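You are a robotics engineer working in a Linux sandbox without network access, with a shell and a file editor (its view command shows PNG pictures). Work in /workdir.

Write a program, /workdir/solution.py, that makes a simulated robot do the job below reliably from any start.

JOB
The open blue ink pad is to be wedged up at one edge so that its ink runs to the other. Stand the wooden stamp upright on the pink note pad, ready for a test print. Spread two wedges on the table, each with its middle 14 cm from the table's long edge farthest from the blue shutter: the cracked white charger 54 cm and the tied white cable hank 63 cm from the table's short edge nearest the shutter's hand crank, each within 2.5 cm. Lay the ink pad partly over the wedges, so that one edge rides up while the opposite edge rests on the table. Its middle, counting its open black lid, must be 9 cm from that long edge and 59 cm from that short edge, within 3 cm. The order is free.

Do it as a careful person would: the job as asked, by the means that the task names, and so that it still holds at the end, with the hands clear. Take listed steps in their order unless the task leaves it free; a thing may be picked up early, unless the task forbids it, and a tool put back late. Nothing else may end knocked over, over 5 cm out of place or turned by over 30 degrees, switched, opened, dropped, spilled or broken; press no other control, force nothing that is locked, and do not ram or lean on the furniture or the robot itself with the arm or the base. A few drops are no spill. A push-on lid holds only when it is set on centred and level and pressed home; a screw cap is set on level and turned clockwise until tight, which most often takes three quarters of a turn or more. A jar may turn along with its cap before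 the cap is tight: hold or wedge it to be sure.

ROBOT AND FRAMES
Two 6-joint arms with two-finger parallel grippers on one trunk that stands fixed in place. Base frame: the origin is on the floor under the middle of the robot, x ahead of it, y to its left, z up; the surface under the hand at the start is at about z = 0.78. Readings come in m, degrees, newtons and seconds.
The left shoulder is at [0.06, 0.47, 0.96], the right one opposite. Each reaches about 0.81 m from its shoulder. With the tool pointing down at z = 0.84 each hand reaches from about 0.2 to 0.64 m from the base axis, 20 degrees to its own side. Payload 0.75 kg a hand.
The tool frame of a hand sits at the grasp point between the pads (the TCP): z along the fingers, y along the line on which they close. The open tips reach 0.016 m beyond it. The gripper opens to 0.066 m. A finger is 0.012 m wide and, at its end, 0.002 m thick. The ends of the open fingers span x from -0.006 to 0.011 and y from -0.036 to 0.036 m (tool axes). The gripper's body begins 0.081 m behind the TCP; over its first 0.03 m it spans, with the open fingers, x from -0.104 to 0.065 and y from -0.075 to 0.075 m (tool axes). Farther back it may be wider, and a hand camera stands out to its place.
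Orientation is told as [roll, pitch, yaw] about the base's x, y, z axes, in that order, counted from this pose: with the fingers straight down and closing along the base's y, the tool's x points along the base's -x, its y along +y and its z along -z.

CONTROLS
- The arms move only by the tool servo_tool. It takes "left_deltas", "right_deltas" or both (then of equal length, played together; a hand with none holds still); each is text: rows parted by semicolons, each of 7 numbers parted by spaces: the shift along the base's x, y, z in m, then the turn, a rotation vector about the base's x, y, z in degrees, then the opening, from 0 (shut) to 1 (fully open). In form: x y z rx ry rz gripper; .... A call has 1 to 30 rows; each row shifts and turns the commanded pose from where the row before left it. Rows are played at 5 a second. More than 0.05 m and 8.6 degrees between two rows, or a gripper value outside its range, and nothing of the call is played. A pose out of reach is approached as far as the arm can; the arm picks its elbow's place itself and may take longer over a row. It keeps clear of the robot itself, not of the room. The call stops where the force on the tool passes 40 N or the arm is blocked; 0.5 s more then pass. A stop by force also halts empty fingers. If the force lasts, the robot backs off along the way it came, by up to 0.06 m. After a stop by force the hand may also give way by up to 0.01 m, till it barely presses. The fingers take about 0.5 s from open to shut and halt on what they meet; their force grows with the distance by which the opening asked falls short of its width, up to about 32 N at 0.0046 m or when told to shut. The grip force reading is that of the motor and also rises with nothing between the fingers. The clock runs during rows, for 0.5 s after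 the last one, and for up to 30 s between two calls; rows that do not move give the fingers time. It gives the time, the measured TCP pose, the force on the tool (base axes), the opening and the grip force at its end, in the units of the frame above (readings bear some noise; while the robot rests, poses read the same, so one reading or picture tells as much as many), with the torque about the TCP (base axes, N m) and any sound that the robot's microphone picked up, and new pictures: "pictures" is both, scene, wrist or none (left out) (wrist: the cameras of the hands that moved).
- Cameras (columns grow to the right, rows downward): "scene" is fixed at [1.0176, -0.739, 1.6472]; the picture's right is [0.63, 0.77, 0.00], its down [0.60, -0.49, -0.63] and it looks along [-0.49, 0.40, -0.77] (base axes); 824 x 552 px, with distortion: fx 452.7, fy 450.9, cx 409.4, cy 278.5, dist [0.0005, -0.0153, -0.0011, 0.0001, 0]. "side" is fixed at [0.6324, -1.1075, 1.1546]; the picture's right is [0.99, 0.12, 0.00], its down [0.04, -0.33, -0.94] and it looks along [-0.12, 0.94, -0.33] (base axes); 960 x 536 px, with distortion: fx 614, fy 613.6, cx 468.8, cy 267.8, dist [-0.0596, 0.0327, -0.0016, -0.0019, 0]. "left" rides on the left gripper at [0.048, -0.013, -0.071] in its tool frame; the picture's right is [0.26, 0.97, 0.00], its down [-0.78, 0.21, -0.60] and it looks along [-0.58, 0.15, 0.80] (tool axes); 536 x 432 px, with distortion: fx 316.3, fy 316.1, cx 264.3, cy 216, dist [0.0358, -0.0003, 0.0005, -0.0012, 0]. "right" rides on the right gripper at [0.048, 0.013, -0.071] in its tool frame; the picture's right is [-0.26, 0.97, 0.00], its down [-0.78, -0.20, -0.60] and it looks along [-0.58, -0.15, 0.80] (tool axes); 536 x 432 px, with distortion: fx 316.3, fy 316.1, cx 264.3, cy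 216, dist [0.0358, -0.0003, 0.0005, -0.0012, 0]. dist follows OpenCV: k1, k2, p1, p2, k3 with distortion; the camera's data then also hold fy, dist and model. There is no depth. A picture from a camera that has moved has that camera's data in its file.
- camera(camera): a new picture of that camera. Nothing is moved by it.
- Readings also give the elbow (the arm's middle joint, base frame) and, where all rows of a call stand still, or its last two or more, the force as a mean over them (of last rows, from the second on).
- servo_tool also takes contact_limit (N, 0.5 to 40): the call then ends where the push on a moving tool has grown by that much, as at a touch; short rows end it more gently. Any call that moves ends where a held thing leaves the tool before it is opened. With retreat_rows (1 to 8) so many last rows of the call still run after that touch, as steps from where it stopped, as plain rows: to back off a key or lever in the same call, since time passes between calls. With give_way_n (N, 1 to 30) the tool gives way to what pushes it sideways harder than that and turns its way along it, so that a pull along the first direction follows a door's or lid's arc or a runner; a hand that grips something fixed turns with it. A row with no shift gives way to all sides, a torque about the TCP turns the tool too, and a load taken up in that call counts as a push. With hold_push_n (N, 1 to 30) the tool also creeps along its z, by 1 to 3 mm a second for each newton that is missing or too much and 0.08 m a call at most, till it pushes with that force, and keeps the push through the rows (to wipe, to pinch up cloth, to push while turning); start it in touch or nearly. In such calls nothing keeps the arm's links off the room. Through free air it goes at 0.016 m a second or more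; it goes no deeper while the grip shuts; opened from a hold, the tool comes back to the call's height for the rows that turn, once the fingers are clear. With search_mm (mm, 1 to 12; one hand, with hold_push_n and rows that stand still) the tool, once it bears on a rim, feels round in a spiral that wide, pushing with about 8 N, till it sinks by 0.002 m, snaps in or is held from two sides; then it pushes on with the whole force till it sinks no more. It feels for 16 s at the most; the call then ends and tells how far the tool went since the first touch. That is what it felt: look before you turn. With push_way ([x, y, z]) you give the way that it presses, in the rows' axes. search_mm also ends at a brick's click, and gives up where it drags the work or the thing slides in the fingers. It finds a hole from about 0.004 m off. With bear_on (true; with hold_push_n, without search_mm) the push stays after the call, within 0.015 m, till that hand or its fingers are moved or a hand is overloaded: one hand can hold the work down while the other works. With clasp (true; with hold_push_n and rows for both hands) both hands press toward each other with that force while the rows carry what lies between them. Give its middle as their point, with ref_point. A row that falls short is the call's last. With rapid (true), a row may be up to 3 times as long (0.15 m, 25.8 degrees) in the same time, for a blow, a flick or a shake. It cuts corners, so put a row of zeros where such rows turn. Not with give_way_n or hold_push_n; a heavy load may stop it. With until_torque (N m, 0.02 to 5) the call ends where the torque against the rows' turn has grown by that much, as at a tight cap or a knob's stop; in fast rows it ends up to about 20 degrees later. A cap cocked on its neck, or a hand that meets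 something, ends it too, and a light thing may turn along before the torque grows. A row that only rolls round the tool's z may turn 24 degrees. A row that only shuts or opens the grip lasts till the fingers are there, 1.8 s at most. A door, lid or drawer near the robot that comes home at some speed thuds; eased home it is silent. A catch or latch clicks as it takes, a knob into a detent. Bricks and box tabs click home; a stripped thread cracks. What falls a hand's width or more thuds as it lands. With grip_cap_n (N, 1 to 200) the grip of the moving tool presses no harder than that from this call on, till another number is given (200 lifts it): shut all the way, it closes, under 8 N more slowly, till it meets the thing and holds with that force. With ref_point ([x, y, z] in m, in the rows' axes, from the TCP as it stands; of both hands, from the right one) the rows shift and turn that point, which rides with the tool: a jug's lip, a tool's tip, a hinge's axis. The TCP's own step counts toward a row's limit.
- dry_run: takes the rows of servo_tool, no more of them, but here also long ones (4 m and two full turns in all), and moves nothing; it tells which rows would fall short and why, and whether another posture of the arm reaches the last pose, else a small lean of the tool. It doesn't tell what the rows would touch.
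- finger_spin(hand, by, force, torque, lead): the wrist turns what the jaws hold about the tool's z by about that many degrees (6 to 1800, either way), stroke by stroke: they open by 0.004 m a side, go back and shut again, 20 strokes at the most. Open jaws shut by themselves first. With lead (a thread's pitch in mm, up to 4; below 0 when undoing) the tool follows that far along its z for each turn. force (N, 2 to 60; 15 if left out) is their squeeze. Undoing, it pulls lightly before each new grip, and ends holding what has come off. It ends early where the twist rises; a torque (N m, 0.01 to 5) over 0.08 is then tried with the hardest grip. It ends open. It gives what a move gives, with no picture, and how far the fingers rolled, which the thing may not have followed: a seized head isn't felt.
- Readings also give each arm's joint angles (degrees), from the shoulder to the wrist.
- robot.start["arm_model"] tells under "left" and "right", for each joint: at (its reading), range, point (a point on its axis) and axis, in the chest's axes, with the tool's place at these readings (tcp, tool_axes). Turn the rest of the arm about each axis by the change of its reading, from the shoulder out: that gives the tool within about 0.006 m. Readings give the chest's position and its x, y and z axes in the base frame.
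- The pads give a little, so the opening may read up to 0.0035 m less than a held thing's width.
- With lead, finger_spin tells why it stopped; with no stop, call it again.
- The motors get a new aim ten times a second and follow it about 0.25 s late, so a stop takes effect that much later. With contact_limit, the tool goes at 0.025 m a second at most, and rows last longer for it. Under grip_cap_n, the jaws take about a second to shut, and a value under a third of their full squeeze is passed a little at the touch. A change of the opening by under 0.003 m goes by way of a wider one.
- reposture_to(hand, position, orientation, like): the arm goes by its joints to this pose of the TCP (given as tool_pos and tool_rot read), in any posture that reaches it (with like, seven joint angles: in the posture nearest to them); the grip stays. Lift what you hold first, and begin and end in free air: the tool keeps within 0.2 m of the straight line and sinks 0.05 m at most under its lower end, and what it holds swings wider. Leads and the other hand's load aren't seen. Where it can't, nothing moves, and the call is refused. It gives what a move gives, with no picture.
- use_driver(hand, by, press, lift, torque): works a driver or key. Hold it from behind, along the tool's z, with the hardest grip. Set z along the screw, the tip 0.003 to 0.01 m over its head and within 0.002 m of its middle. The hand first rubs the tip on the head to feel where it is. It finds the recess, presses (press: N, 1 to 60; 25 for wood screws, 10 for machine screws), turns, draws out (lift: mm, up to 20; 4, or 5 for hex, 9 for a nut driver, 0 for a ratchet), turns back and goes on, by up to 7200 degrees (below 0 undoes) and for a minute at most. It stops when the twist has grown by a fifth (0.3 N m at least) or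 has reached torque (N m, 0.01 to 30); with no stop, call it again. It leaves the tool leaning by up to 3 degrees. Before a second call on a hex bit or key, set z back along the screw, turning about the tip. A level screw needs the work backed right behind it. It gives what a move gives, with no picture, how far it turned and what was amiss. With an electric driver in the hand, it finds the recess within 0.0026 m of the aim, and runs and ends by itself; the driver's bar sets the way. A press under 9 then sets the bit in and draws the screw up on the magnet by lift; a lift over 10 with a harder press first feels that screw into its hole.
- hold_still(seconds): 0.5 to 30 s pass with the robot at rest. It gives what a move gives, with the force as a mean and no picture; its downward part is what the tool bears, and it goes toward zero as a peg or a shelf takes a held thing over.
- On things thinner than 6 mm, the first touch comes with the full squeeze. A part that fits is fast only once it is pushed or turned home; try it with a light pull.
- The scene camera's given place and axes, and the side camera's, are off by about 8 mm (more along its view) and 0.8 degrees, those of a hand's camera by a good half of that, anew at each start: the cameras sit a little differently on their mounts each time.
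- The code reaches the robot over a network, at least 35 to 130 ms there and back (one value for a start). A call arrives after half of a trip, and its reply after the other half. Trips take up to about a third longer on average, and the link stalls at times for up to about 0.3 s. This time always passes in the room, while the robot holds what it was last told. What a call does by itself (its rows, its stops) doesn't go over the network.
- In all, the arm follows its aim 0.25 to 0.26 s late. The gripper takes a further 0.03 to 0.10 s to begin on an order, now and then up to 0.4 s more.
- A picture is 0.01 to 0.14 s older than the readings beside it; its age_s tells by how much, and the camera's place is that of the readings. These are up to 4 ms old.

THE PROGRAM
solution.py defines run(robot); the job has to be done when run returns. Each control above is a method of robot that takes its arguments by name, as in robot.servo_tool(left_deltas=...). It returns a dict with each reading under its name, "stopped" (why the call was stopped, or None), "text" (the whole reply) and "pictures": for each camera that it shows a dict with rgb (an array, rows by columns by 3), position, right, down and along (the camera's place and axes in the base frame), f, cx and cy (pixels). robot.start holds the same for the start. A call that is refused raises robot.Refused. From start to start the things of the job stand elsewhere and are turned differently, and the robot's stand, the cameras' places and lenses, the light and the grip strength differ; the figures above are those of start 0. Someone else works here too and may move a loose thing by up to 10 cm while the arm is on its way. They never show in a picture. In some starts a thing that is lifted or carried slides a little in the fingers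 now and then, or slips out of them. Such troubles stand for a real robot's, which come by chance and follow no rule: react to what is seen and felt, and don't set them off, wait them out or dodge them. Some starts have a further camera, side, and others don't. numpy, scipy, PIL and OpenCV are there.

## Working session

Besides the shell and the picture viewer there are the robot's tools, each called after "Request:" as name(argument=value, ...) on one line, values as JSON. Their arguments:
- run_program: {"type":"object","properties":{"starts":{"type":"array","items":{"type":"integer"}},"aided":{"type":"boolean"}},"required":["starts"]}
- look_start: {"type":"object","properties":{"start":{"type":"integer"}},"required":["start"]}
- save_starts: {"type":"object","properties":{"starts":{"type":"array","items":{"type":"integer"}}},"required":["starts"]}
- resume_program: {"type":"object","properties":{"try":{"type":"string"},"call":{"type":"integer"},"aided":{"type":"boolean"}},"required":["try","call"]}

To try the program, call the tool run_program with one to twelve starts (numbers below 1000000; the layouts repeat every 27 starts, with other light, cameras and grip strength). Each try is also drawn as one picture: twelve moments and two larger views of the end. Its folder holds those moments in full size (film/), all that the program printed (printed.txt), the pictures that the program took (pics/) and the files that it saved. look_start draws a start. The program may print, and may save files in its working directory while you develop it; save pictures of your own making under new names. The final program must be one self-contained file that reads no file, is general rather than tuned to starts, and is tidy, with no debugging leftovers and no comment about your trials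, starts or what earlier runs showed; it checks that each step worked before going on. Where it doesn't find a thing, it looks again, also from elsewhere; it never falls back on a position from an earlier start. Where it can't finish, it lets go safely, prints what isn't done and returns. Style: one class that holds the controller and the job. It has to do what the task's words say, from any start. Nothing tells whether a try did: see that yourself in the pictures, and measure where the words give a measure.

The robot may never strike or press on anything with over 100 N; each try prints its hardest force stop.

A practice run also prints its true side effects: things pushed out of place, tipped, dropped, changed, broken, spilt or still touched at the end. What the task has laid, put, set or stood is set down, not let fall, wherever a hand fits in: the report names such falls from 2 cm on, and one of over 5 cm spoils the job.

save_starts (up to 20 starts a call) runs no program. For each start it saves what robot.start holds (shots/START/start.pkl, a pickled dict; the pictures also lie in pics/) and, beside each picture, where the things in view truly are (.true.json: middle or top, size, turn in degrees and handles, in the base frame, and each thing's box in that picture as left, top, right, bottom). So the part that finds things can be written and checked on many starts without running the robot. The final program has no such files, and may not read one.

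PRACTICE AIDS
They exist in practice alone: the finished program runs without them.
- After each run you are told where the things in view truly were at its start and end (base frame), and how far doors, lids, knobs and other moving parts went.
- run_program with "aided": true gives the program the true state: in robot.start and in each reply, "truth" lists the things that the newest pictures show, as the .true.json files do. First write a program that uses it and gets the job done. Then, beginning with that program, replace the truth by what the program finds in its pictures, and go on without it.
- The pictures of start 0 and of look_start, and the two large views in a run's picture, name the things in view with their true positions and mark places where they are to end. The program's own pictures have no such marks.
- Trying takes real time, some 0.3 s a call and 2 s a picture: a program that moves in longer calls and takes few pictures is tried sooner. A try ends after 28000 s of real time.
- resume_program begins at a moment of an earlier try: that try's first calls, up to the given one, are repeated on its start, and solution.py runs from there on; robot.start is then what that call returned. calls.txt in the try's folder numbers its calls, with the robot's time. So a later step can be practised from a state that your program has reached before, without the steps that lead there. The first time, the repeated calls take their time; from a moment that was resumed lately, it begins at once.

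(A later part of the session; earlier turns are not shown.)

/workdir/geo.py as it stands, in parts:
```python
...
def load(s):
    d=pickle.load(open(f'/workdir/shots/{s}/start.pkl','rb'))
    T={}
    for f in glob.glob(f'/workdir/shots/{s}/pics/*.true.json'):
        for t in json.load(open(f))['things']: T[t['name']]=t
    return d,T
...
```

```bash
cd /workdir && ls -la . src exp runs && cat src/a_head.py src/b_geom.py
```

```text
.:
total 116
drwxr-xr-x  9 agent agent 4096 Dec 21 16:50 .
drwxr-xr-x 22 root  root  4096 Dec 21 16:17 ..
drwxr-xr-x  2 agent agent 4096 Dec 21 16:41 exp
-rw-r--r--  1 agent agent 1017 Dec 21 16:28 geo.py
-rw-r--r--  1 agent agent 1085 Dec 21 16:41 kin.py
-rw-r--r--  1 agent agent 5670 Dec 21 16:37 loc.py
-rw-r--r--  1 agent agent  770 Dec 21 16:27 mont.py
drwxr-xr-x  2 agent agent 4096 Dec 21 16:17 pics
drwxr-xr-x  5 agent agent 4096 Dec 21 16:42 runs
drwxr-xr-x 42 agent agent 4096 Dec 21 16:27 shots
-rw-r--r--  1 agent agent 9664 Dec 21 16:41 solution.py
drwxr-xr-x  2 agent agent 4096 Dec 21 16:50 src
drwxr-xr-x  3 agent agent 4096 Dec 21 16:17 start0
-rw-r--r--  1 agent agent  751 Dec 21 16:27 summ.py
-rw-r--r--  1 agent agent  830 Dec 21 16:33 t1.py
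-rw-r--r--  1 agent agent  900 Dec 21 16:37 t2.py
-rw-r--r--  1 agent agent 2347 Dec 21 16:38 t3.py
-rw-r--r--  1 agent agent 1562 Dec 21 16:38 t4.py
-rw-r--r--  1 agent agent  926 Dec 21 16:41 t5.py
-rw-r--r--  1 agent agent  686 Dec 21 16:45 t6.py
-rw-r--r--  1 agent agent  749 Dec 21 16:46 t7.py
-rw-r--r--  1 agent agent 1150 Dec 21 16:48 t8.py
-rw-r--r--  1 agent agent  631 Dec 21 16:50 t9.py
drwxr-xr-x  2 agent agent 4096 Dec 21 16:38 v
-rw-r--r--  1 agent agent 5567 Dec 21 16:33 vis.py

exp:
total 20
drwxr-xr-x 2 agent agent 4096 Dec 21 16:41 .
drwxr-xr-x 9 agent agent 4096 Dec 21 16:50 ..
-rw-r--r-- 1 agent agent 2308 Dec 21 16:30 base.py
-rw-r--r-- 1 agent agent  895 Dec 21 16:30 e1.py
-rw-r--r-- 1 agent agent  706 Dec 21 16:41 e2.py

runs:
total 20
drwxr-xr-x 5 agent agent 4096 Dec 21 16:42 .
drwxr-xr-x 9 agent agent 4096 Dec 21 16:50 ..
drwxr-xr-x 3 agent agent 4096 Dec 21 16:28 003_start8
drwxr-xr-x 4 agent agent 4096 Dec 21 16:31 004_start7
drwxr-xr-x 4 agent agent 4096 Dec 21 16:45 005_start7

src:
total 28
drwxr-xr-x 2 agent agent  4096 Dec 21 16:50 .
drwxr-xr-x 9 agent agent  4096 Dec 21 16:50 ..
-rw-r--r-- 1 agent agent   483 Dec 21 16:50 a_head.py
-rw-r--r-- 1 agent agent  3813 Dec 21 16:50 b_geom.py
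-rw-r--r-- 1 agent agent 11284 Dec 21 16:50 c_table.py
from types import SimpleNamespace

import cv2
import numpy as np
from scipy.ndimage import map_coordinates
from scipy.optimize import least_squares, minimize
from scipy.spatial.transform import Rotation

TABLE_Z = 0.78
TABLE = np.array([0.76, 1.22])
MAP_STEP = 0.002
UP = np.array([0.0, 0.0, 1.0])
TOOL_DOWN = np.diag([-1.0, 1.0, -1.0])
FULL_OPENING = 0.066
TIP = np.array([0.003, 0.0, 0.016])
JOINTS = [0, 1, 3, 4, 5, 6]
FRICTION_LAG = np.radians([0.25, 1.1, 0.5, 0.27, 0.4, 0.4])


# ---------------------------------------------------------------- geometry

def turn(vector):
    return cv2.Rodrigues(np.asarray(vector, float))[0]


def yawed(angle):
    return turn(UP * angle)


def turn_between(a, b):
    """Rotation vector that takes orientation a to orientation b."""
    return Rotation.from_matrix(b @ a.T).as_rotvec()


def grid(low, high, step, z):
    x, y = np.meshgrid(np.arange(low[0], high[0], step), np.arange(low[1], high[1], step), indexing='ij')
    return np.stack([x, y, np.full_like(x, z)], -1)


def tool_pose(arm, q):
    """TCP position, tool axes and Jacobian for the joint angles q."""
    R, t, axes, points = np.eye(3), np.zeros(3), [], []
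    for axis, point, angle in zip(arm.axes, arm.points, q - arm.q0):
        axes.append(R @ axis)
        points.append(R @ point + t)
        joint = turn(axis * angle)
        t, R = t + R @ (point - joint @ point), R @ joint
    p = R @ arm.p0 + t
    return p, R @ arm.R0, np.c_[np.cross(axes, p - np.array(points)), axes].T


def joint_angles(arm, p, R, q):
    """Joint angles near q that put the tool at the pose, or as near to it as they get."""
    for _ in range(40):
        at, axes, jacobian = tool_pose(arm, q)
        miss = np.r_[p - at, turn_between(axes, R)]
        if abs(miss).max() < 1e-5:
            break
        step = jacobian.T @ np.linalg.solve(jacobian @ jacobian.T + 1e-4 * np.eye(6), miss)
        q = q + step * min(1.0, 0.4 / abs(step).max())
    return q


# ---------------------------------------------------------------- cameras

def make_view(picture):
    u, _, vt = np.linalg.svd(np.array([picture['right'], picture['down'], picture['along']], float).T)
    rgb = np.asarray(picture['rgb'])[..., :3].astype(np.float32)
    return SimpleNamespace(R=u @ vt, C=np.array(picture['position'], float), rgb=rgb, memo={},
                           f=np.array([picture['f'], picture.get('fy', picture['f'])], float),
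                           c=np.array([picture['cx'], picture['cy']], float),
                           dist=np.array(picture.get('dist', np.zeros(5)), float))


def moved(view, R, C):
    return SimpleNamespace(**{**vars(view), 'R': R, 'C': C})


def project(view, points):
    local = (np.asarray(points, float) - view.C) @ view.R
    depth = np.maximum(local[..., 2], 1e-3)
    x, y = np.clip(local[..., 0] / depth, -1.6, 1.6), np.clip(local[..., 1] / depth, -1.6, 1.6)
    k1, k2, p1, p2, k3 = view.dist
    r2 = x * x + y * y
    k = 1 + r2 * (k1 + r2 * (k2 + r2 * k3))
    bent = np.stack([x * k + 2 * p1 * x * y + p2 * (r2 + 2 * x * x), y * k + p1 * (r2 + 2 * y * y) + 2 * p2 * x * y], -1)
    return bent * view.f + view.c


def rays(view, pixels):
    matrix = np.array([[view.f[0], 0, view.c[0]], [0, view.f[1], view.c[1]], [0, 0, 1]])
    flat = cv2.undistortPoints(np.asarray(pixels, float).reshape(-1, 1, 2), matrix, view.dist).reshape(-1, 2)
    return np.c_[flat, np.ones(len(flat))] @ view.R.T


def on_plane(view, pixels, z):
    along = rays(view, pixels)
    return view.C + along * ((z - view.C[2]) / along[:, 2])[:, None]


def inside(view, pixels, margin=2):
    return ((pixels >= margin) & (pixels < np.array(view.rgb.shape[1::-1]) - 1 - margin)).all(-1)


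def sample(image, pixels):
    """Values of the image at a two-dimensional array of pixels."""
    pixels = np.asarray(pixels, np.float32)
    return cv2.remap(image, pixels[..., 0], pixels[..., 1], cv2.INTER_LINEAR, borderMode=cv2.BORDER_REPLICATE)


def tones(view, blur=0.6):
    """Log brightness, redness (over green) and yellowness (green over blue) of each pixel."""
    if blur not in view.memo:
        r, g, b = np.moveaxis(np.log(cv2.GaussianBlur(view.rgb, (0, 0), blur) + 6), 2, 0)
        view.memo[blur] = np.dstack([(r + g + b) / 3, r - g, g - b])
    return view.memo[blur]
```

```bash
cd /workdir && cat src/c_table.py; cat exp/base.py; cat geo.py mont.py; cat solution.py
```

```text
# ---------------------------------------------------------------- the table as a reference

GROUND = grid(0.006 - TABLE / 2, TABLE / 2 - 0.006, MAP_STEP, TABLE_Z)


def table_edge(view, axis, sign, reach):
    """Pixels along one edge of the table top, sought within reach of where the view expects it."""
    along = np.linspace(-0.48, 0.48, 160) * TABLE[1 - axis]
    across = np.arange(-reach - 0.04, reach + 0.015, 0.001)
    points = np.full((len(along), len(across), 3), TABLE_Z)
    points[..., axis] = sign * (TABLE[axis] / 2 + across)
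    points[..., 1 - axis] = along[:, None]
    pixels = project(view, points)
    seen = inside(view, pixels)
    strip = cv2.blur(sample(tones(view), pixels), (1, 3))
    change = np.linalg.norm((strip - np.median(strip[:, :30], 1)[:, None]) / (0.45, 0.10, 0.16), axis=2)
    off_table = cv2.blur(np.clip(2 * change - 0.8, 0, 1), (11, 1))
    gain = (np.roll(off_table, -6, 1) - 1.5 * np.roll(off_table, 6, 1)).clip(0)
    gain *= np.roll(seen, -6, 1) & np.roll(seen, 12, 1) & (abs(across) <= reach)
    rows, best, line = np.arange(len(along)), 4.0, None
    for slope in np.linspace(-0.8, 0.8, 51) * reach:
        columns = np.arange(len(across)) + np.round(slope * along / 0.001).astype(int)[:, None]
        columns = columns.clip(0, len(across) - 1)
        total = np.take_along_axis(gain, columns, 1).sum(0)
        if total.max() > best:
            best, line = total.max(), columns[:, total.argmax()]
    if line is None:
        return np.zeros((0, 2))
    near = (line[:, None] + np.arange(-5, 6)).clip(0, len(across) - 1)
    colour = np.exp(strip[..., :1]) * (strip * (0, 1, 1) + (1, 0, 0))
    steep = np.take_along_axis(np.linalg.norm(np.gradient(colour, axis=1), axis=2), near, 1)
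    weight = (steep - 0.5 * steep.max(1, keepdims=True)).clip(1e-9)
    edge = (pixels[rows[:, None], near] * weight[..., None]).sum(1) / weight.sum(1)[:, None]
    return edge[gain[rows, line] > 0.4]


def find_table(view):
    """The view re-posed in the table's frame, and that frame's origin in the base frame; None without a table."""
    step = 0.004
    ground = grid((0.0, -0.95), (1.3, 0.95), step, TABLE_Z)
    pixels = project(view, ground)
    top, seen = sample(tones(view), pixels), inside(view, pixels)
    wood = np.median(top[seen & (abs(ground[..., 0] - 0.6) < 0.2) & (abs(ground[..., 1]) < 0.4)], 0)
    like = np.exp(-0.5 * (((top - wood) / (0.7, 0.08, 0.14)) ** 2).sum(2))
    window = tuple(int(n) for n in TABLE[::-1] / step)
    cover = cv2.boxFilter(np.where(seen, like - 0.45, 0), -1, window, borderType=cv2.BORDER_CONSTANT)
    x = np.r_[np.zeros(4), ground[np.unravel_index(cover.argmax(), cover.shape)][:2]]

    def posed(x):
        return moved(view, turn(x[:3]) @ view.R, view.C - (x[4], x[5], x[3]))

    def misses(x):
        e = [on_plane(posed(x), edge, TABLE_Z)[:, axis] * sign - TABLE[axis] / 2 for axis, sign, edge in edges]
        e = np.concatenate(e) / 0.002
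        return np.r_[0.3 * e / (1 + e * e) ** 0.25, x[:3] / 0.012, x[3] / 0.008]

    for reach in (0.07, 0.03, 0.012):
        edges = [(axis, sign, table_edge(posed(x), axis, sign, reach)) for axis in (0, 1) for sign in (-1, 1)]
        edges = [edge for edge in edges if len(edge[2]) > 5]
        if len(edges) < 3:
            return None
        x = least_squares(misses, x, x_scale=0.01).x
    return posed(x), np.r_[x[4:], 0]


def wood_tones(view, blur=0.6):
    """Tones counted from those of the bare table top in this view."""
    if 'wood' not in view.memo:
        pixels = project(view, GROUND[::2, ::2])
        tone = sample(tones(view), pixels)[inside(view, pixels)]
        if len(tone) < 50:
            tone = tones(view).reshape(-1, 3)
        view.memo['wood'] = np.median(tone[tone[:, 2] > np.percentile(tone[:, 2], 90) - 0.15], 0)
    return tones(view, blur) - view.memo['wood']


def top_view(view, ground):
    """Log brightness of the table top as if seen from above, and a mask of where it is bare wood."""
    if 'bare' not in view.memo:
        tone = wood_tones(view, 1.0)
        bare = ((tone > (-0.9, -0.09, -0.15)) & (tone < (0.55, 0.2, 0.25))).all(2)
        view.memo['bare'] = cv2.erode(bare.astype(np.float32), np.ones((5, 5)))
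        view.memo['levels'] = [tones(view, blur)[..., 0].copy() for blur in (0.3, 1.0, 2.0, 4.0)]
    pixels = project(view, ground).astype(np.float32)
    a, b = np.gradient(pixels, axis=(0, 1))
    level = np.log2(np.sqrt(abs(a[..., 0] * b[..., 1] - a[..., 1] * b[..., 0])).clip(1, 8))
    light = sum(sample(image, pixels) * (1 - abs(level - k)).clip(0) for k, image in enumerate(view.memo['levels']))
    steep = np.linalg.norm(ground - view.C, axis=2) < 3.2 * (view.C[2] - TABLE_Z)
    return light, ((sample(view.memo['bare'], pixels) > 0.99) & inside(view, pixels) & steep).astype(np.float32)


def grain(light, mask, fine, coarse):
    """The wood's grain between two scales, freed of shading and contrast."""
    def smooth(image, sigma):
        return cv2.GaussianBlur(image * mask, (0, 0), sigma) / (cv2.GaussianBlur(mask, (0, 0), sigma) + 1e-4)

    band = smooth(light, fine) - smooth(light, coarse)
    return band / np.sqrt(smooth(band * band, 2 * coarse) + 0.008 ** 2)


def locate(view, table_map, pivot, doubt):
    """The view's true pose, from matching the grain that it shows with the table's map; None without a match.

    The given pose is doubted by doubt = (radians, metres), with turns taken about the pivot.
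    """
    i, j = np.nonzero(top_view(view, GROUND[::4, ::4])[1])
    if len(i) < 60:
        return None
    window = np.s_[max(4 * i.min() - 30, 0):4 * i.max() + 30, max(4 * j.min() - 30, 0):4 * j.max() + 30]
    ground, map_light, map_mask = GROUND[window], table_map[0][window], table_map[1][window]
    prior = np.diag(np.repeat(doubt, 3) ** -2.0)

    def posed(x):
        return moved(view, turn(x[:3]) @ view.R, pivot + turn(x[:3]) @ (view.C - pivot) + x[3:])

    def flow(x, points, ways):
        """How far the points on the table shift in the given ways with each part of the pose."""
        sight = points - posed(x).C
        normal = np.c_[ways, -(ways * sight[:, :2]).sum(1) / sight[:, 2]]
        return np.c_[np.cross(points - pivot - x[3:], normal), normal]

    def match_patches(x):
        light, mask = top_view(posed(x), ground)
        seen, known = grain(light, mask, 1.2, 6) * mask, np.pad(grain(map_light, map_mask, 1.2, 6) * map_mask, 32)
        stride, points, shifts = int(np.clip(np.sqrt(mask.sum() / 120), 6, 20)), [], []
        for i in range(0, seen.shape[0] - 32, stride):
            for j in range(0, seen.shape[1] - 40, stride):
                if mask[i:i + 32, j:j + 40].mean() > 0.5:
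                    fit = cv2.matchTemplate(known[i:i + 96, j:j + 104], seen[i:i + 32, j:j + 40], cv2.TM_CCORR)
                    points.append(ground[i + 16, j + 20])
                    shifts.append(np.unravel_index(fit.argmax(), fit.shape))
        if len(points) < 4:
            return x
        spread = np.array([0.002, 0.004])
        shifts = (np.array(shifts) - 32) * MAP_STEP / spread
        slopes = np.stack([flow(x, np.array(points), np.tile(way, (len(points), 1))) for way in np.eye(2) / spread], 1)
        random, trials = np.random.default_rng(0), []
        for _ in range(150):
            use = random.choice(len(points), 2, replace=False)
            for _ in range(3):
                J = slopes[use].reshape(-1, 6)
                step = np.linalg.solve(J.T @ J + prior, J.T @ shifts[use].ravel() - prior @ x)
                miss = np.linalg.norm(slopes @ step - shifts, axis=1)
                use = miss < 2.5
            trials.append((np.exp(-miss ** 2 / 4).sum() - 0.1 * (x + step) @ prior @ (x + step), x + step))
        return max(trials, key=lambda trial: trial[0])[1]

    def align(x, fine, coarse):
        light, mask = top_view(posed(x), ground)
        mask *= map_mask
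        use = cv2.erode(mask, np.ones((3, 3))) > 0
        use[::2] = False
        if use.sum() < 400:
            return x, 0.0
        seen, known = grain(light, mask, fine, coarse)[use], grain(map_light, mask, fine, coarse)
        layers, sight = [known, *np.gradient(known, MAP_STEP)], (ground[use] - posed(x).C) @ posed(x).R
        for _ in range(8):
            now = posed(x)
            along = sight @ now.R.T
            hits = now.C + along * ((TABLE_Z - now.C[2]) / along[:, 2])[:, None]
            cells = (hits[:, :2] - ground[0, 0, :2]).T / MAP_STEP
            found = np.stack([map_coordinates(layer, cells, order=1) for layer in layers], 1)
            J, miss = flow(x, hits, found[:, 1:]), seen - found[:, 0]
            weight = 1 / (1 + (miss / 0.8) ** 2) / (10 * fine ** 2)
            x = x + 1.3 * np.linalg.solve(J.T @ (J * weight[:, None]) + prior, J.T @ (weight * miss) - prior @ x)
        return x, np.corrcoef(seen, found[:, 0])[0, 1]

    for spin in (None, 0.0, 0.07, -0.07):
        x = np.zeros(6) if spin is None else match_patches(np.r_[0, 0, spin, 0, 0, 0])
        for fine, coarse in ((2.5, 10), (1.2, 6), (1.2, 6)):
            x, likeness = align(x, fine, coarse)
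        view.memo['likeness'] = likeness
        if likeness > (0.8 if spin is None else 0.7) and x @ prior @ x < 60:
            return posed(x)
    return None


def find_mount(view, opening):
    """A hand camera's true pose in the tool frame, from the outline of the open fingers; None if it is unclear."""
    corner_a, corner_b = np.array([0.0084, opening / 2 + 0.0004, 0.0169]), np.array([-0.0018, opening / 2, 0.0161])
    outline = [(corner_a + (0.0051, 0.0106, -0.025), corner_a), (corner_a, corner_b),
               (corner_b, corner_b + (-0.0137, 0.0036, -0.04))]
    share = np.linspace(0.08, 0.92, 24)[:, None]
    lines = np.array([(a + share * (b - a)) * (1, side, 1) for side in (-1, 1) for a, b in outline])
    way = np.gradient(project(view, lines), axis=1)
    outward = way[..., ::-1] * (1, -1) / np.linalg.norm(way, axis=2, keepdims=True)
    outward = (outward * np.repeat([1, -1], 3)[:, None, None]).reshape(-1, 2)
    points = lines.reshape(-1, 3)

    def posed(x):
        return moved(view, turn(x[:3]) @ view.R, view.C + x[3:])

    slope = np.dstack(np.gradient(tones(view, 2.0)[..., 0])[::-1]).clip(-0.08, 0.08)
    steps = np.arange(-0.012, 0.0121, 0.001)
    shifts = np.stack(np.meshgrid(steps, steps, 1.4 * steps), -1).reshape(-1, 1, 3) @ view.R.T
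    fit = (sample(slope, project(view, points - shifts)) * outward).sum((1, 2))
    x = np.r_[np.zeros(3), shifts[fit.argmax(), 0]]
    light = np.exp(tones(view)[..., 0])
    for reach in (5, 2.5):
        probes = project(posed(x), points)[:, None] + np.arange(-reach, reach, 0.25)[:, None] * outward[:, None]
        rise = np.gradient(sample(light, probes), axis=1)
        weight = (rise - 0.6 * rise.max(1, keepdims=True)).clip(1e-9)[..., None]
        edges = (probes * weight).sum(1) / weight.sum(1)

        def misses(x):
            e = ((project(posed(x), points) - edges) * outward).sum(1) / 0.5
            return np.r_[0.5 * e / (1 + e * e) ** 0.25, x[:3] / 0.006, x[3:] / 0.004]

        x = least_squares(misses, x, x_scale=0.003).x
    view.memo['mount'] = (abs(misses(x)[:-6]) < 0.6).mean(), x
    return posed(x) if (abs(misses(x)[:-6]) < 0.6).mean() > 0.8 else None

import numpy as np, cv2, pickle, time
from scipy.spatial.transform import Rotation as Rot
R0=np.diag([-1.,1,-1])
def Rof(rpy): return Rot.from_euler('xyz',rpy,degrees=True).as_matrix()@R0
def rpyof(R): return Rot.from_matrix(R@R0).as_euler('xyz',degrees=True)
class X:
    def __init__(s,robot):
        s.r=robot;s.last=robot.start;s.log=[]
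        s.cmd={h:(np.array(s.last[h+'_tool_pos']),Rof(s.last[h+'_tool_rot'])) for h in('left','right')}
        s.g={h:min(1,s.last[h+'_opening']/.066) for h in s.cmd}
        s.T={}
        s.note('start',s.last)
    def note(s,tag,o,h=None):
        for t in o.get('truth',[]) or []: s.T[t['name']]=t
        e={k:v for k,v in o.items() if k not in('pictures','text','scene','left','right','side')}
        e['tag']=tag;e['pics']={c:dict(p) for c,p in (o.get('pictures') or {}).items()}
        e['cmd']=dict(s.cmd)
        s.log.append(e)
        if h:
            p=np.array(o[h+'_tool_pos'])
            print(f"{tag:14s} t={o['time_s']:.1f} pos={p} err={np.round((p-s.cmd[h][0])*1000,1)} rot={o[h+'_tool_rot']} cmdrot={np.round(rpyof(s.cmd[h][1]),1)} F={o[h+'_ft_force']} op={o[h+'_opening']} ff={o[h+'_finger_force']} q={o[h+'_joint angles']} stop={o['stopped']}")
    def move(s,h,p=None,rpy=None,g=None,step=.03,rstep=7,tag='move',hold=0,R=None,**kw):
        p0,Ra=s.cmd[h]
        p=p0 if p is None else np.array(p,float)
        if R is None: R=Ra if rpy is None else Rof(rpy)
        if g is not None: s.g[h]=g
        rv=Rot.from_matrix(R@Ra.T).as_rotvec(degrees=True)
        n=max(1,int(np.ceil(max(np.linalg.norm(p-p0)/step,np.linalg.norm(rv)/rstep))))
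        row=' '.join(f'{v:.5f}' for v in list((p-p0)/n)+list(rv/n)+[s.g[h]])
        rows=[row]*n+[f'0 0 0 0 0 0 {s.g[h]}']*hold
        while rows:
            k=dict(kw)
            if len(rows)>30: k.pop('pictures',None)
            o=s.r.servo_tool(**{h+'_deltas':';'.join(rows[:30])},**k);rows=rows[30:]
            if o['stopped']: break
        s.cmd[h]=(p,R)
        s.last=o;s.note(tag,o,h)
        if o['stopped']:
            print(o['text'][:600])
            s.cmd[h]=(np.array(o[h+'_tool_pos']),Rof(o[h+'_tool_rot']))
        return o
    def cam(s,c,tag='cam'):
        o=s.r.camera(camera=c);s.note(tag,o);return o
    def save(s):
        pickle.dump(s.log,open('log.pkl','wb'))
import numpy as np, cv2, json, pickle, glob
def load(s):
    d=pickle.load(open(f'/workdir/shots/{s}/start.pkl','rb'))
    T={}
    for f in glob.glob(f'/workdir/shots/{s}/pics/*.true.json'):
        for t in json.load(open(f))['things']: T[t['name']]=t
    return d,T
def KD(p):
    return np.array([[p['f'],0,p['cx']],[0,p.get('fy',p['f']),p['cy']],[0,0,1.]]),np.array(p.get('dist',[0]*5),float)
def RC(p):
    R=np.array([p['right'],p['down'],p['along']],float)
    u,_,vt=np.linalg.svd(R); return u@vt,np.array(p['position'],float)
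def proj(p,P):
    R,C=RC(p);K,D=KD(p)
    Q=(np.asarray(P,float).reshape(-1,3)-C)@R.T
    return cv2.projectPoints(Q,np.zeros(3),np.zeros(3),K,D)[0].reshape(-1,2)
def ortho(p,x0,x1,y0,y1,z,res):
    # picture: up=+x, left=+y
    xs=np.arange(x1,x0,-res);ys=np.arange(y1,y0,-res)
    X,Y=np.meshgrid(xs,ys,indexing='ij')
    uv=proj(p,np.stack([X,Y,np.full_like(X,z)],-1)).reshape(X.shape+(2,)).astype(np.float32)
    return cv2.remap(p['rgb'],uv[...,0],uv[...,1],cv2.INTER_CUBIC)
import sys,cv2,numpy as np
def mont(files,cols,out,w=None,labels=None):
    ims=[cv2.imread(f) if isinstance(f,str) else f for f in files]
    if w: ims=[cv2.resize(i,(w,int(i.shape[0]*w/i.shape[1])),interpolation=cv2.INTER_AREA if w<i.shape[1] else cv2.INTER_CUBIC) for i in ims]
    H=max(i.shape[0] for i in ims);W=max(i.shape[1] for i in ims)
    rows=(len(ims)+cols-1)//cols
    M=np.zeros((rows*H,cols*W,3),np.uint8)
    for k,i in enumerate(ims):
        r,c=divmod(k,cols);M[r*H:r*H+i.shape[0],c*W:c*W+i.shape[1]]=i
        if labels: cv2.putText(M,str(labels[k]),(c*W+4,r*H+16),0,0.55,(0,255,255),1,cv2.LINE_AA)
    cv2.imwrite(out,M)
if __name__=='__main__':
    mont(sys.argv[4:],int(sys.argv[1]),sys.argv[3],int(sys.argv[2]),[f[-30:] for f in sys.argv[4:]])
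import cv2
import numpy as np
from types import SimpleNamespace
from scipy.optimize import least_squares
from scipy.spatial.transform import Rotation

TABLE_Z = 0.78
TABLE = np.array([0.76, 1.22])

def turn(v):
    return cv2.Rodrigues(np.asarray(v, float))[0]

def make_view(pic):
    u, _, vt = np.linalg.svd(np.array([pic['right'], pic['down'], pic['along']], float).T)
    return SimpleNamespace(R=u @ vt, C=np.array(pic['position'], float), rgb=np.asarray(pic['rgb'])[..., :3],
        f=np.array([pic['f'], pic.get('fy', pic['f'])], float), c=np.array([pic['cx'], pic['cy']], float),
        dist=np.array(pic.get('dist', np.zeros(5)), float))

def moved(view, R, C):
    return SimpleNamespace(**{**vars(view), 'R': R, 'C': C})

def project(view, points):
    q = (np.asarray(points, float) - view.C) @ view.R
    z = np.maximum(q[..., 2], 1e-3)
    x, y = np.clip(q[..., 0] / z, -1.6, 1.6), np.clip(q[..., 1] / z, -1.6, 1.6)
    k1, k2, p1, p2, k3 = view.dist
    r2 = x * x + y * y
    k = 1 + r2 * (k1 + r2 * (k2 + r2 * k3))
    uv = np.stack([x * k + 2 * p1 * x * y + p2 * (r2 + 2 * x * x), y * k + p1 * (r2 + 2 * y * y) + 2 * p2 * x * y], -1)
    return np.where(q[..., 2:] > 1e-3, uv * view.f + view.c, -1e4)

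def rays(view, uv):
    K = np.array([[view.f[0], 0, view.c[0]], [0, view.f[1], view.c[1]], [0, 0, 1]])
    n = cv2.undistortPoints(np.asarray(uv, float).reshape(-1, 1, 2), K, view.dist).reshape(-1, 2)
    return np.c_[n, np.ones(len(n))] @ view.R.T

def on_plane(view, uv, z):
    d = rays(view, uv)
    return view.C + d * ((z - view.C[2]) / d[:, 2])[:, None]

def sample(image, uv):
    uv = np.asarray(uv, np.float32)
    return cv2.remap(image, uv[..., 0], uv[..., 1], cv2.INTER_LINEAR, borderMode=cv2.BORDER_REPLICATE)

def inside(view, uv, margin=2):
    h, w = view.rgb.shape[:2]
    return (uv[..., 0] >= margin) & (uv[..., 1] >= margin) & (uv[..., 0] < w - 1 - margin) & (uv[..., 1] < h - 1 - margin)

def grid(lo, hi, step, z):
    x, y = np.meshgrid(np.arange(lo[0], hi[0], step), np.arange(lo[1], hi[1], step), indexing='ij')
    return np.stack([x, y, np.full_like(x, z)], -1)

def tones(rgb, blur=0.7):
    v = np.log(cv2.GaussianBlur(rgb.astype(np.float32), (0, 0), blur) + 6)
    return np.dstack([v.mean(2), v[..., 0] - v[..., 1], v[..., 1] - v[..., 2]])

def table_edge(view, tone, axis, sign, reach):
    """Pixels along one edge of the table top, sought within reach of where the view expects it."""
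    t = np.linspace(-0.48, 0.48, 160) * TABLE[1 - axis]
    s = np.arange(-reach - 0.04, reach + 0.015, 0.001)
    points = np.full((len(t), len(s), 3), TABLE_Z)
    points[..., axis] = sign * (TABLE[axis] / 2 + s)
    points[..., 1 - axis] = t[:, None]
    uv = project(view, points)
    seen = inside(view, uv)
    strip = cv2.blur(sample(tone, uv), (1, 3))
    change = (strip - np.median(strip[:, :30], 1)[:, None]) / (0.45, 0.10, 0.16)
    change = np.linalg.norm(change, axis=2)
    off = cv2.blur(np.clip(2 * change - 0.8, 0, 1).astype(np.float32), (11, 1))
    gain = (np.roll(off, -6, 1) - 1.5 * np.roll(off, 6, 1)).clip(0) * np.roll(seen, -6, 1) * np.roll(seen, 12, 1)
    gain[:, abs(s) > reach] = 0
    rows, best, line = np.arange(len(t)), 0, None
    for slope in np.linspace(-0.8, 0.8, 51) * reach:
        at = np.clip(np.arange(len(s)) + np.round(slope * t / 0.001).astype(int)[:, None], 0, len(s) - 1)
        total = np.take_along_axis(gain, at, 1).sum(0)
        if total.max() > best:
            best, line = total.max(), at[:, total.argmax()]
    if best < 4:
        return np.zeros((0, 2))
    near = np.clip(line[:, None] + np.arange(-5, 6), 0, len(s) - 1)
    steep = np.linalg.norm(np.gradient(np.exp(strip[..., :1]) * (strip * (0, 1, 1) + (1, 0, 0)), axis=1), axis=2)
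    steep = np.take_along_axis(steep, near, 1)
    weight = (steep - 0.5 * steep.max(1, keepdims=True)).clip(1e-9)
    edge = (uv[rows[:, None], near] * weight[..., None]).sum(1) / weight.sum(1)[:, None]
    return edge[gain[rows, line] > 0.4]


def find_table(given, dbg=None):
    """The view re-posed in the table's frame, and that frame's x, y and turn in the base frame."""
    step = 0.004
    ground = grid((0.0, -0.95), (1.3, 0.95), step, TABLE_Z)
    uv = project(given, ground)
    tone = tones(given.rgb, 0.5)
    top, seen = sample(tone, uv), inside(given, uv)
    wood = np.median(top[seen & (abs(ground[..., 0] - 0.6) < 0.2) & (abs(ground[..., 1]) < 0.4)], 0)
    like = np.exp(-0.5 * (((top - wood) / (0.7, 0.08, 0.14)) ** 2).sum(2))
    window = tuple(int(n) for n in TABLE[::-1] / step)
    score = cv2.boxFilter(np.where(seen, like - 0.45, 0), -1, window, borderType=cv2.BORDER_CONSTANT)
    x = np.r_[np.zeros(6), ground[np.unravel_index(score.argmax(), score.shape)][:2], 0]

    def posed(x):
        back = turn([0, 0, -x[8]])
        return moved(given, back @ turn(x[:3]) @ given.R, back @ (given.C + x[3:6] - (x[6], x[7], 0)))

    for reach in (0.07, 0.03, 0.012):
        edges = [(axis, sign, table_edge(posed(x), tone, axis, sign, reach)) for axis in (0, 1) for sign in (-1, 1)]
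        edges = [edge for edge in edges if len(edge[2]) > 5]

        def misses(x):
            e = np.concatenate([on_plane(posed(x), uv, TABLE_Z)[:, axis] * sign - TABLE[axis] / 2 for axis, sign, uv in edges]) / 0.002
            return np.r_[0.3 * e / (1 + e * e) ** 0.25, x[:3] / 0.012, x[3:6] / 0.008, x[8] / 0.003]

        x = least_squares(misses, x, x_scale=0.01).x
    if dbg is not None:
        dbg.update(n=[len(e[2]) for e in edges], x=x, res=misses(x)[:-7] / .3, wood=wood)
    return posed(x), x[6:9]
R0=np.diag([-1.,1,-1])
def Rof(rpy): return Rotation.from_euler('xyz',rpy,degrees=True).as_matrix()@R0
def rotvec(R): return Rotation.from_matrix(R).as_rotvec()
J6=[0,1,3,4,5,6]
def make_arm(start,h):
    m=start['arm_model'][h]
    return SimpleNamespace(at=np.radians(m['at'])[J6],point=np.array(m['point'])[J6]+start['chest position'],axis=np.array(m['axis'])[J6],tcp=np.array(m['tcp'])+start['chest position'],R=np.array(m['tool_axes']).T,range=np.radians(m['range'])[J6])
def fk(a,q):
    R,t=np.eye(3),np.zeros(3);ax=[];pt=[]
    for k in range(6):
        ax.append(R@a.axis[k]);pt.append(R@a.point[k]+t)
        Q=turn(a.axis[k]/np.linalg.norm(a.axis[k])*(q[k]-a.at[k]))
        t=t+R@(a.point[k]-Q@a.point[k]);R=R@Q
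    p=R@a.tcp+t
    return p,R@a.R,np.c_[np.cross(ax,p-np.array(pt)),ax].T
def ik(a,p,R,q):
    q=np.array(q,float)
    for _ in range(40):
        p1,R1,J=fk(a,q);e=np.r_[p-p1,rotvec(R@R1.T)]
        if np.abs(e).max()<1e-6: break
        dq=J.T@np.linalg.solve(J@J.T+1e-5*np.eye(6),e)
        q=q+dq*min(1,.4/np.abs(dq).max())
    return q
import numpy as np, cv2, pickle, time
from scipy.spatial.transform import Rotation as Rot
R0=np.diag([-1.,1,-1])
def Rof(rpy): return Rot.from_euler('xyz',rpy,degrees=True).as_matrix()@R0
def rpyof(R): return Rot.from_matrix(R@R0).as_euler('xyz',degrees=True)
class X:
    def __init__(s,robot):
        s.r=robot;s.last=robot.start;s.log=[]
        s.cmd={h:(np.array(s.last[h+'_tool_pos']),Rof(s.last[h+'_tool_rot'])) for h in('left','right')}
        s.g={h:min(1,s.last[h+'_opening']/.066) for h in s.cmd}
        s.T={}
        s.note('start',s.last)
    def note(s,tag,o,h=None):
        for t in o.get('truth',[]) or []: s.T[t['name']]=t
        e={k:v for k,v in o.items() if k not in('pictures','text','scene','left','right','side')}
        e['tag']=tag;e['pics']={c:dict(p) for c,p in (o.get('pictures') or {}).items()}
        e['cmd']=dict(s.cmd)
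        s.log.append(e)
        if h:
            p=np.array(o[h+'_tool_pos'])
            if VERB: print(f"{tag:14s} t={o['time_s']:.1f} pos={p} err={np.round((p-s.cmd[h][0])*1000,1)} rot={o[h+'_tool_rot']} cmdrot={np.round(rpyof(s.cmd[h][1]),1)} F={o[h+'_ft_force']} op={o[h+'_opening']} ff={o[h+'_finger_force']} q={o[h+'_joint angles']} stop={o['stopped']}")
    def move(s,h,p=None,rpy=None,g=None,step=.03,rstep=7,tag='move',hold=0,R=None,**kw):
        p0,Ra=s.cmd[h]
        p=p0 if p is None else np.array(p,float)
        if R is None: R=Ra if rpy is None else Rof(rpy)
        if g is not None: s.g[h]=g
        rv=Rot.from_matrix(R@Ra.T).as_rotvec(degrees=True)
        n=max(1,int(np.ceil(max(np.linalg.norm(p-p0)/step,np.linalg.norm(rv)/rstep))))
        row=' '.join(f'{v:.5f}' for v in list((p-p0)/n)+list(rv/n)+[s.g[h]])
        rows=[row]*n+[f'0 0 0 0 0 0 {s.g[h]}']*hold
        while rows:
            k=dict(kw)
            if len(rows)>30: k.pop('pictures',None)
            o=s.r.servo_tool(**{h+'_deltas':';'.join(rows[:30])},**k);rows=rows[30:]
            if o['stopped']: break
        s.cmd[h]=(p,R)
        s.last=o;s.note(tag,o,h)
        if o['stopped']:
            print(o['text'][:600])
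            s.cmd[h]=(np.array(o[h+'_tool_pos']),Rof(o[h+'_tool_rot']))
        return o
    def cam(s,c,tag='cam'):
        o=s.r.camera(camera=c);s.note(tag,o);return o
    def save(s):
        pickle.dump(s.log,open('log.pkl','wb'))
def run(robot):
    x=X(robot)
    rng=np.random.default_rng(1)
    for h,p0 in(('left',[.42,.25,.95]),('right',[.45,-.2,.97])):
        a=make_arm(robot.start,h)
        x.move(h,p0,[0,0,0],hold=1)
        q=ik(a,*x.cmd[h],a.at)
        for k in (1,2,4,0,3,5):
            for d in (3,1,1,-1,-1,-1,-1,-1,-1,1,1,1,-1):
                if h=='right' and k in(0,3,5): continue
                q[k]+=np.radians(d)
                p,R,_=fk(a,q);x.move(h,p,R=R,tag=f'j{k}{d:+d}')
        if h=='left':
            for i in range(30):
                x.move(h,np.array(p0)+rng.uniform(-1,1,3)*(.1,.15,.03),rng.uniform(-1,1,3)*(10,10,40),hold=1,tag='rnd')
            x.move(h,[.3,.35,1.05],[0,0,0])
    x.save()
VERB=0
```

View /workdir/start0/pics/000_scene.png

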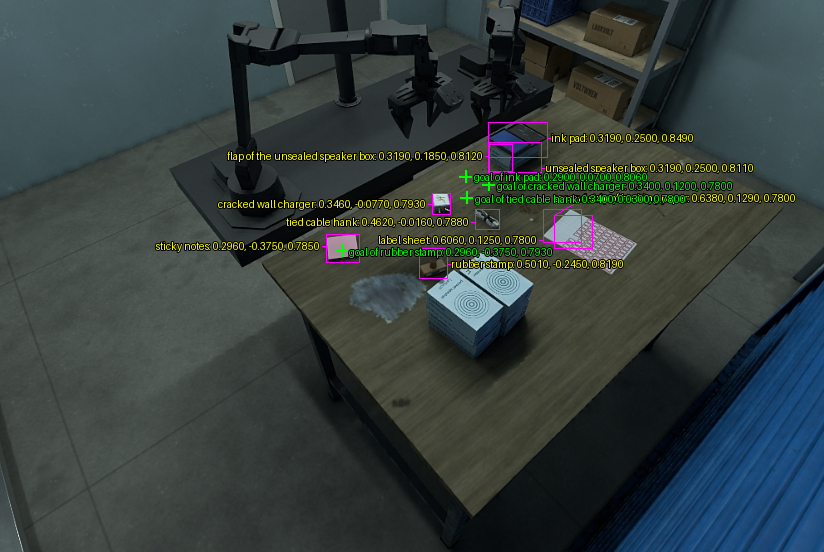

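```bash
cd /workdir && ls runs/004_start7/pics | head -50; ls v; cat runs/004_start7/calls.txt | head -40; python3 -c "
from geo import *
d,T=load(0)
for k,v in T.items(): print(k,v)
print([k for k in d.keys()])
print(d['arm_model']['left'])
"
```

```text
000_left.json
000_left.png
000_right.json
000_right.png
000_scene.json
000_scene.png
000_side.json
000_side.png
001_left.json
001_left.png
001_scene.json
001_scene.png
003_left.json
003_left.png
004_left.json
004_left.png
005_left.json
005_left.png
006_left.json
006_left.png
008_left.json
008_left.png
009_left.json
009_left.png
010_left.json
010_left.png
010_scene.json
010_scene.png
011_left.json
011_left.png
011_scene.json
011_scene.png
012_scene.json
012_scene.png
a.png
fing.pkl
o1
o2
1 2.7 s servo_tool
2 4.2 s servo_tool
3 5.5 s servo_tool
4 6.5 s servo_tool
5 7.6 s servo_tool
6 10.9 s servo_tool
7 12.3 s servo_tool
8 14.1 s servo_tool
9 15.7 s servo_tool
10 18.0 s servo_tool
11 18.2 s camera
rubber stamp {'name': 'rubber stamp', 'centre': [0.501, -0.245, 0.819], 'size': [0.062, 0.032, 0.078], 'yaw': 73.0, 'tilt': 0, 'foot_top_z': [0.78, 0.858], 'handles': [[0.501, -0.245, 0.841]]}
sticky notes {'name': 'sticky notes', 'centre': [0.296, -0.375, 0.785], 'size': [0.076, 0.076, 0.01], 'yaw': -120.0, 'tilt': 0, 'foot_top_z': [0.78, 0.79]}
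cracked wall charger {'name': 'cracked wall charger', 'centre': [0.346, -0.077, 0.793], 'size': [0.046, 0.07, 0.026], 'yaw': 57.0, 'tilt': 0, 'foot_top_z': [0.78, 0.806], 'box': [-16, -10, 49, 64]}
packing table {'name': 'packing table', 'top': [0.58, 0.05, 0.78], 'size': [1.16, 0.7], 'yaw': -90.0}
tied cable hank {'name': 'tied cable hank', 'centre': [0.462, -0.016, 0.788], 'size': [0.026, 0.088, 0.016], 'yaw': -90.0, 'tilt': 0, 'foot_top_z': [0.78, 0.796], 'box': [84, 126, 116, 154]}
ink pad {'name': 'ink pad', 'centre': [0.319, 0.25, 0.849], 'size': [0.11, 0.144, 0.016], 'yaw': 0.0, 'tilt': 0, 'foot_top_z': [0.841, 0.857], 'box': [348, -10, 543, 209]}
flap of the unsealed speaker box {'name': 'flap of the unsealed speaker box', 'centre': [0.319, 0.185, 0.812], 'handles': [[0.319, 0.183, 0.838]], 'moves': 'turns', 'axis': [1.0, 0.0, 0.0], 'pivot': [0.319, 0.184, 0.78], 'now': 0.0, 'shut_open': [0.0, 70.0], 'box': [345, 1, 418, 139]}
unsealed speaker box {'name': 'unsealed speaker box', 'centre': [0.319, 0.25, 0.811], 'size': [0.083, 0.133, 0.061], 'yaw': 0.0, 'tilt': 0, 'foot_top_z': [0.78, 0.841], 'box': [344, -2, 420, 142]}
curled stray label {'name': 'curled stray label', 'centre': [0.538, 0.079, 0.78], 'size': [0.012, 0.009, 0.0], 'yaw': 115.0, 'tilt': 0, 'foot_top_z': [0.78, 0.78], 'box': [191, 238, 203, 246]}
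curled stray label end {'name': 'curled stray label end', 'centre': [0.544, 0.081, 0.784], 'moves': 'turns', 'axis': [-0.42, 0.91, 0.0], 'pivot': [0.542, 0.08, 0.78], 'now': -64.0, 'shut_open': [0.0, 90.0], 'box': [193, 244, 203, 253]}
seal label {'name': 'seal label', 'centre': [0.607, -0.232, 0.899], 'size': [0.012, 0.009, 0.0], 'yaw': 94.0, 'tilt': 90, 'foot_top_z': [0.894, 0.903]}
label sheet {'name': 'label sheet', 'centre': [0.606, 0.125, 0.78], 'size': [0.14, 0.033, 0.0], 'yaw': -83.0, 'tilt': 0, 'foot_top_z': [0.78, 0.78], 'box': [171, 273, 283, 298]}
seal end of the sealed speaker box marked f {'name': 'seal end of the sealed speaker box marked f', 'centre': [0.611, -0.232, 0.903], 'moves': 'turns', 'axis': [-0.08, 1.0, 0.0], 'pivot': [0.607, -0.232, 0.903], 'now': 90.0, 'shut_open': [0.0, 90.0]}
flap of the sealed speaker box marked f {'name': 'flap of the sealed speaker box marked f', 'centre': [0.608, -0.231, 0.874], 'handles': [[0.607, -0.231, 0.9]], 'moves': 'turns', 'axis': [0.08, -1.0, 0.0], 'pivot': [0.607, -0.231, 0.842], 'now': -0.0, 'shut_open': [0.0, 70.0]}
second strip of backing paper {'name': 'second strip of backing paper', 'centre': [0.638, 0.129, 0.78], 'moves': 'turns', 'axis': [0.13, -0.99, 0.0], 'pivot': [0.622, 0.127, 0.78], 'now': -4.0, 'shut_open': [0.0, 100.0], 'box': [173, 290, 279, 313]}
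seal end of the loosely sealed speaker box {'name': 'seal end of the loosely sealed speaker box', 'centre': [0.607, -0.321, 0.907], 'moves': 'turns', 'axis': [-0.09, 1.0, 0.0], 'pivot': [0.606, -0.321, 0.903], 'now': 22.0, 'shut_open': [0.0, 90.0]}
['stopped', 'text', 'time_s', 'left_tool_pos', 'left_tool_rot', 'left_ft_force', 'left_wrist_torque', 'left_opening', 'left_finger_force', 'left_joint angles', 'left_elbow', 'right_tool_pos', 'right_tool_rot', 'right_ft_force', 'right_wrist_torque', 'right_opening', 'right_finger_force', 'right_joint angles', 'right_elbow', 'chest position', 'chest axes', 'pictures', 'arm_model']
{'at': [52.29, 19.41, 0.01, 79.49, -0.01, 81.76, 52.29], 'range': [[-175.0, 175.0], [-104.0, 70.0], [0.0, 0.0], [2.0, 178.0], [-175.0, 175.0], [-105.0, 126.0], [-175.0, 175.0]], 'point': [[0.06, 0.47, -0.048], [0.06, 0.47, 0.0], [0.06, 0.47, 0.0], [0.1553, 0.3467, 0.2632], [0.2762, 0.1904, 0.2322], [0.3366, 0.1122, 0.2168], [0.3359, 0.1132, 0.112]], 'axis': [[0.0, 0.0, -1.0], [0.7912, 0.6116, 0.0], [0.0, 0.0, 0.0], [0.7912, 0.6116, 0.0], [-0.6043, 0.7816, 0.1547], [0.7912, 0.6116, 0.0002], [0.0069, -0.0092, 0.9999]], 'slides': [False, False, False, False, False, False, False], 'tcp': [0.3353, 0.114, 0.017], 'tool_axes': [[-1.0, -0.0007, 0.0061], [-0.0006, 1.0, 0.0092], [-0.0061, 0.0092, -0.9999]]}
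```

```bash
cd /workdir && python3 mont.py 3 640 v/a.png runs/004_start7/pics/00{1,3,4,5,6,8,9}_left.png runs/004_start7/pics/01{0,1}_left.png
```

```text
(no output)
```

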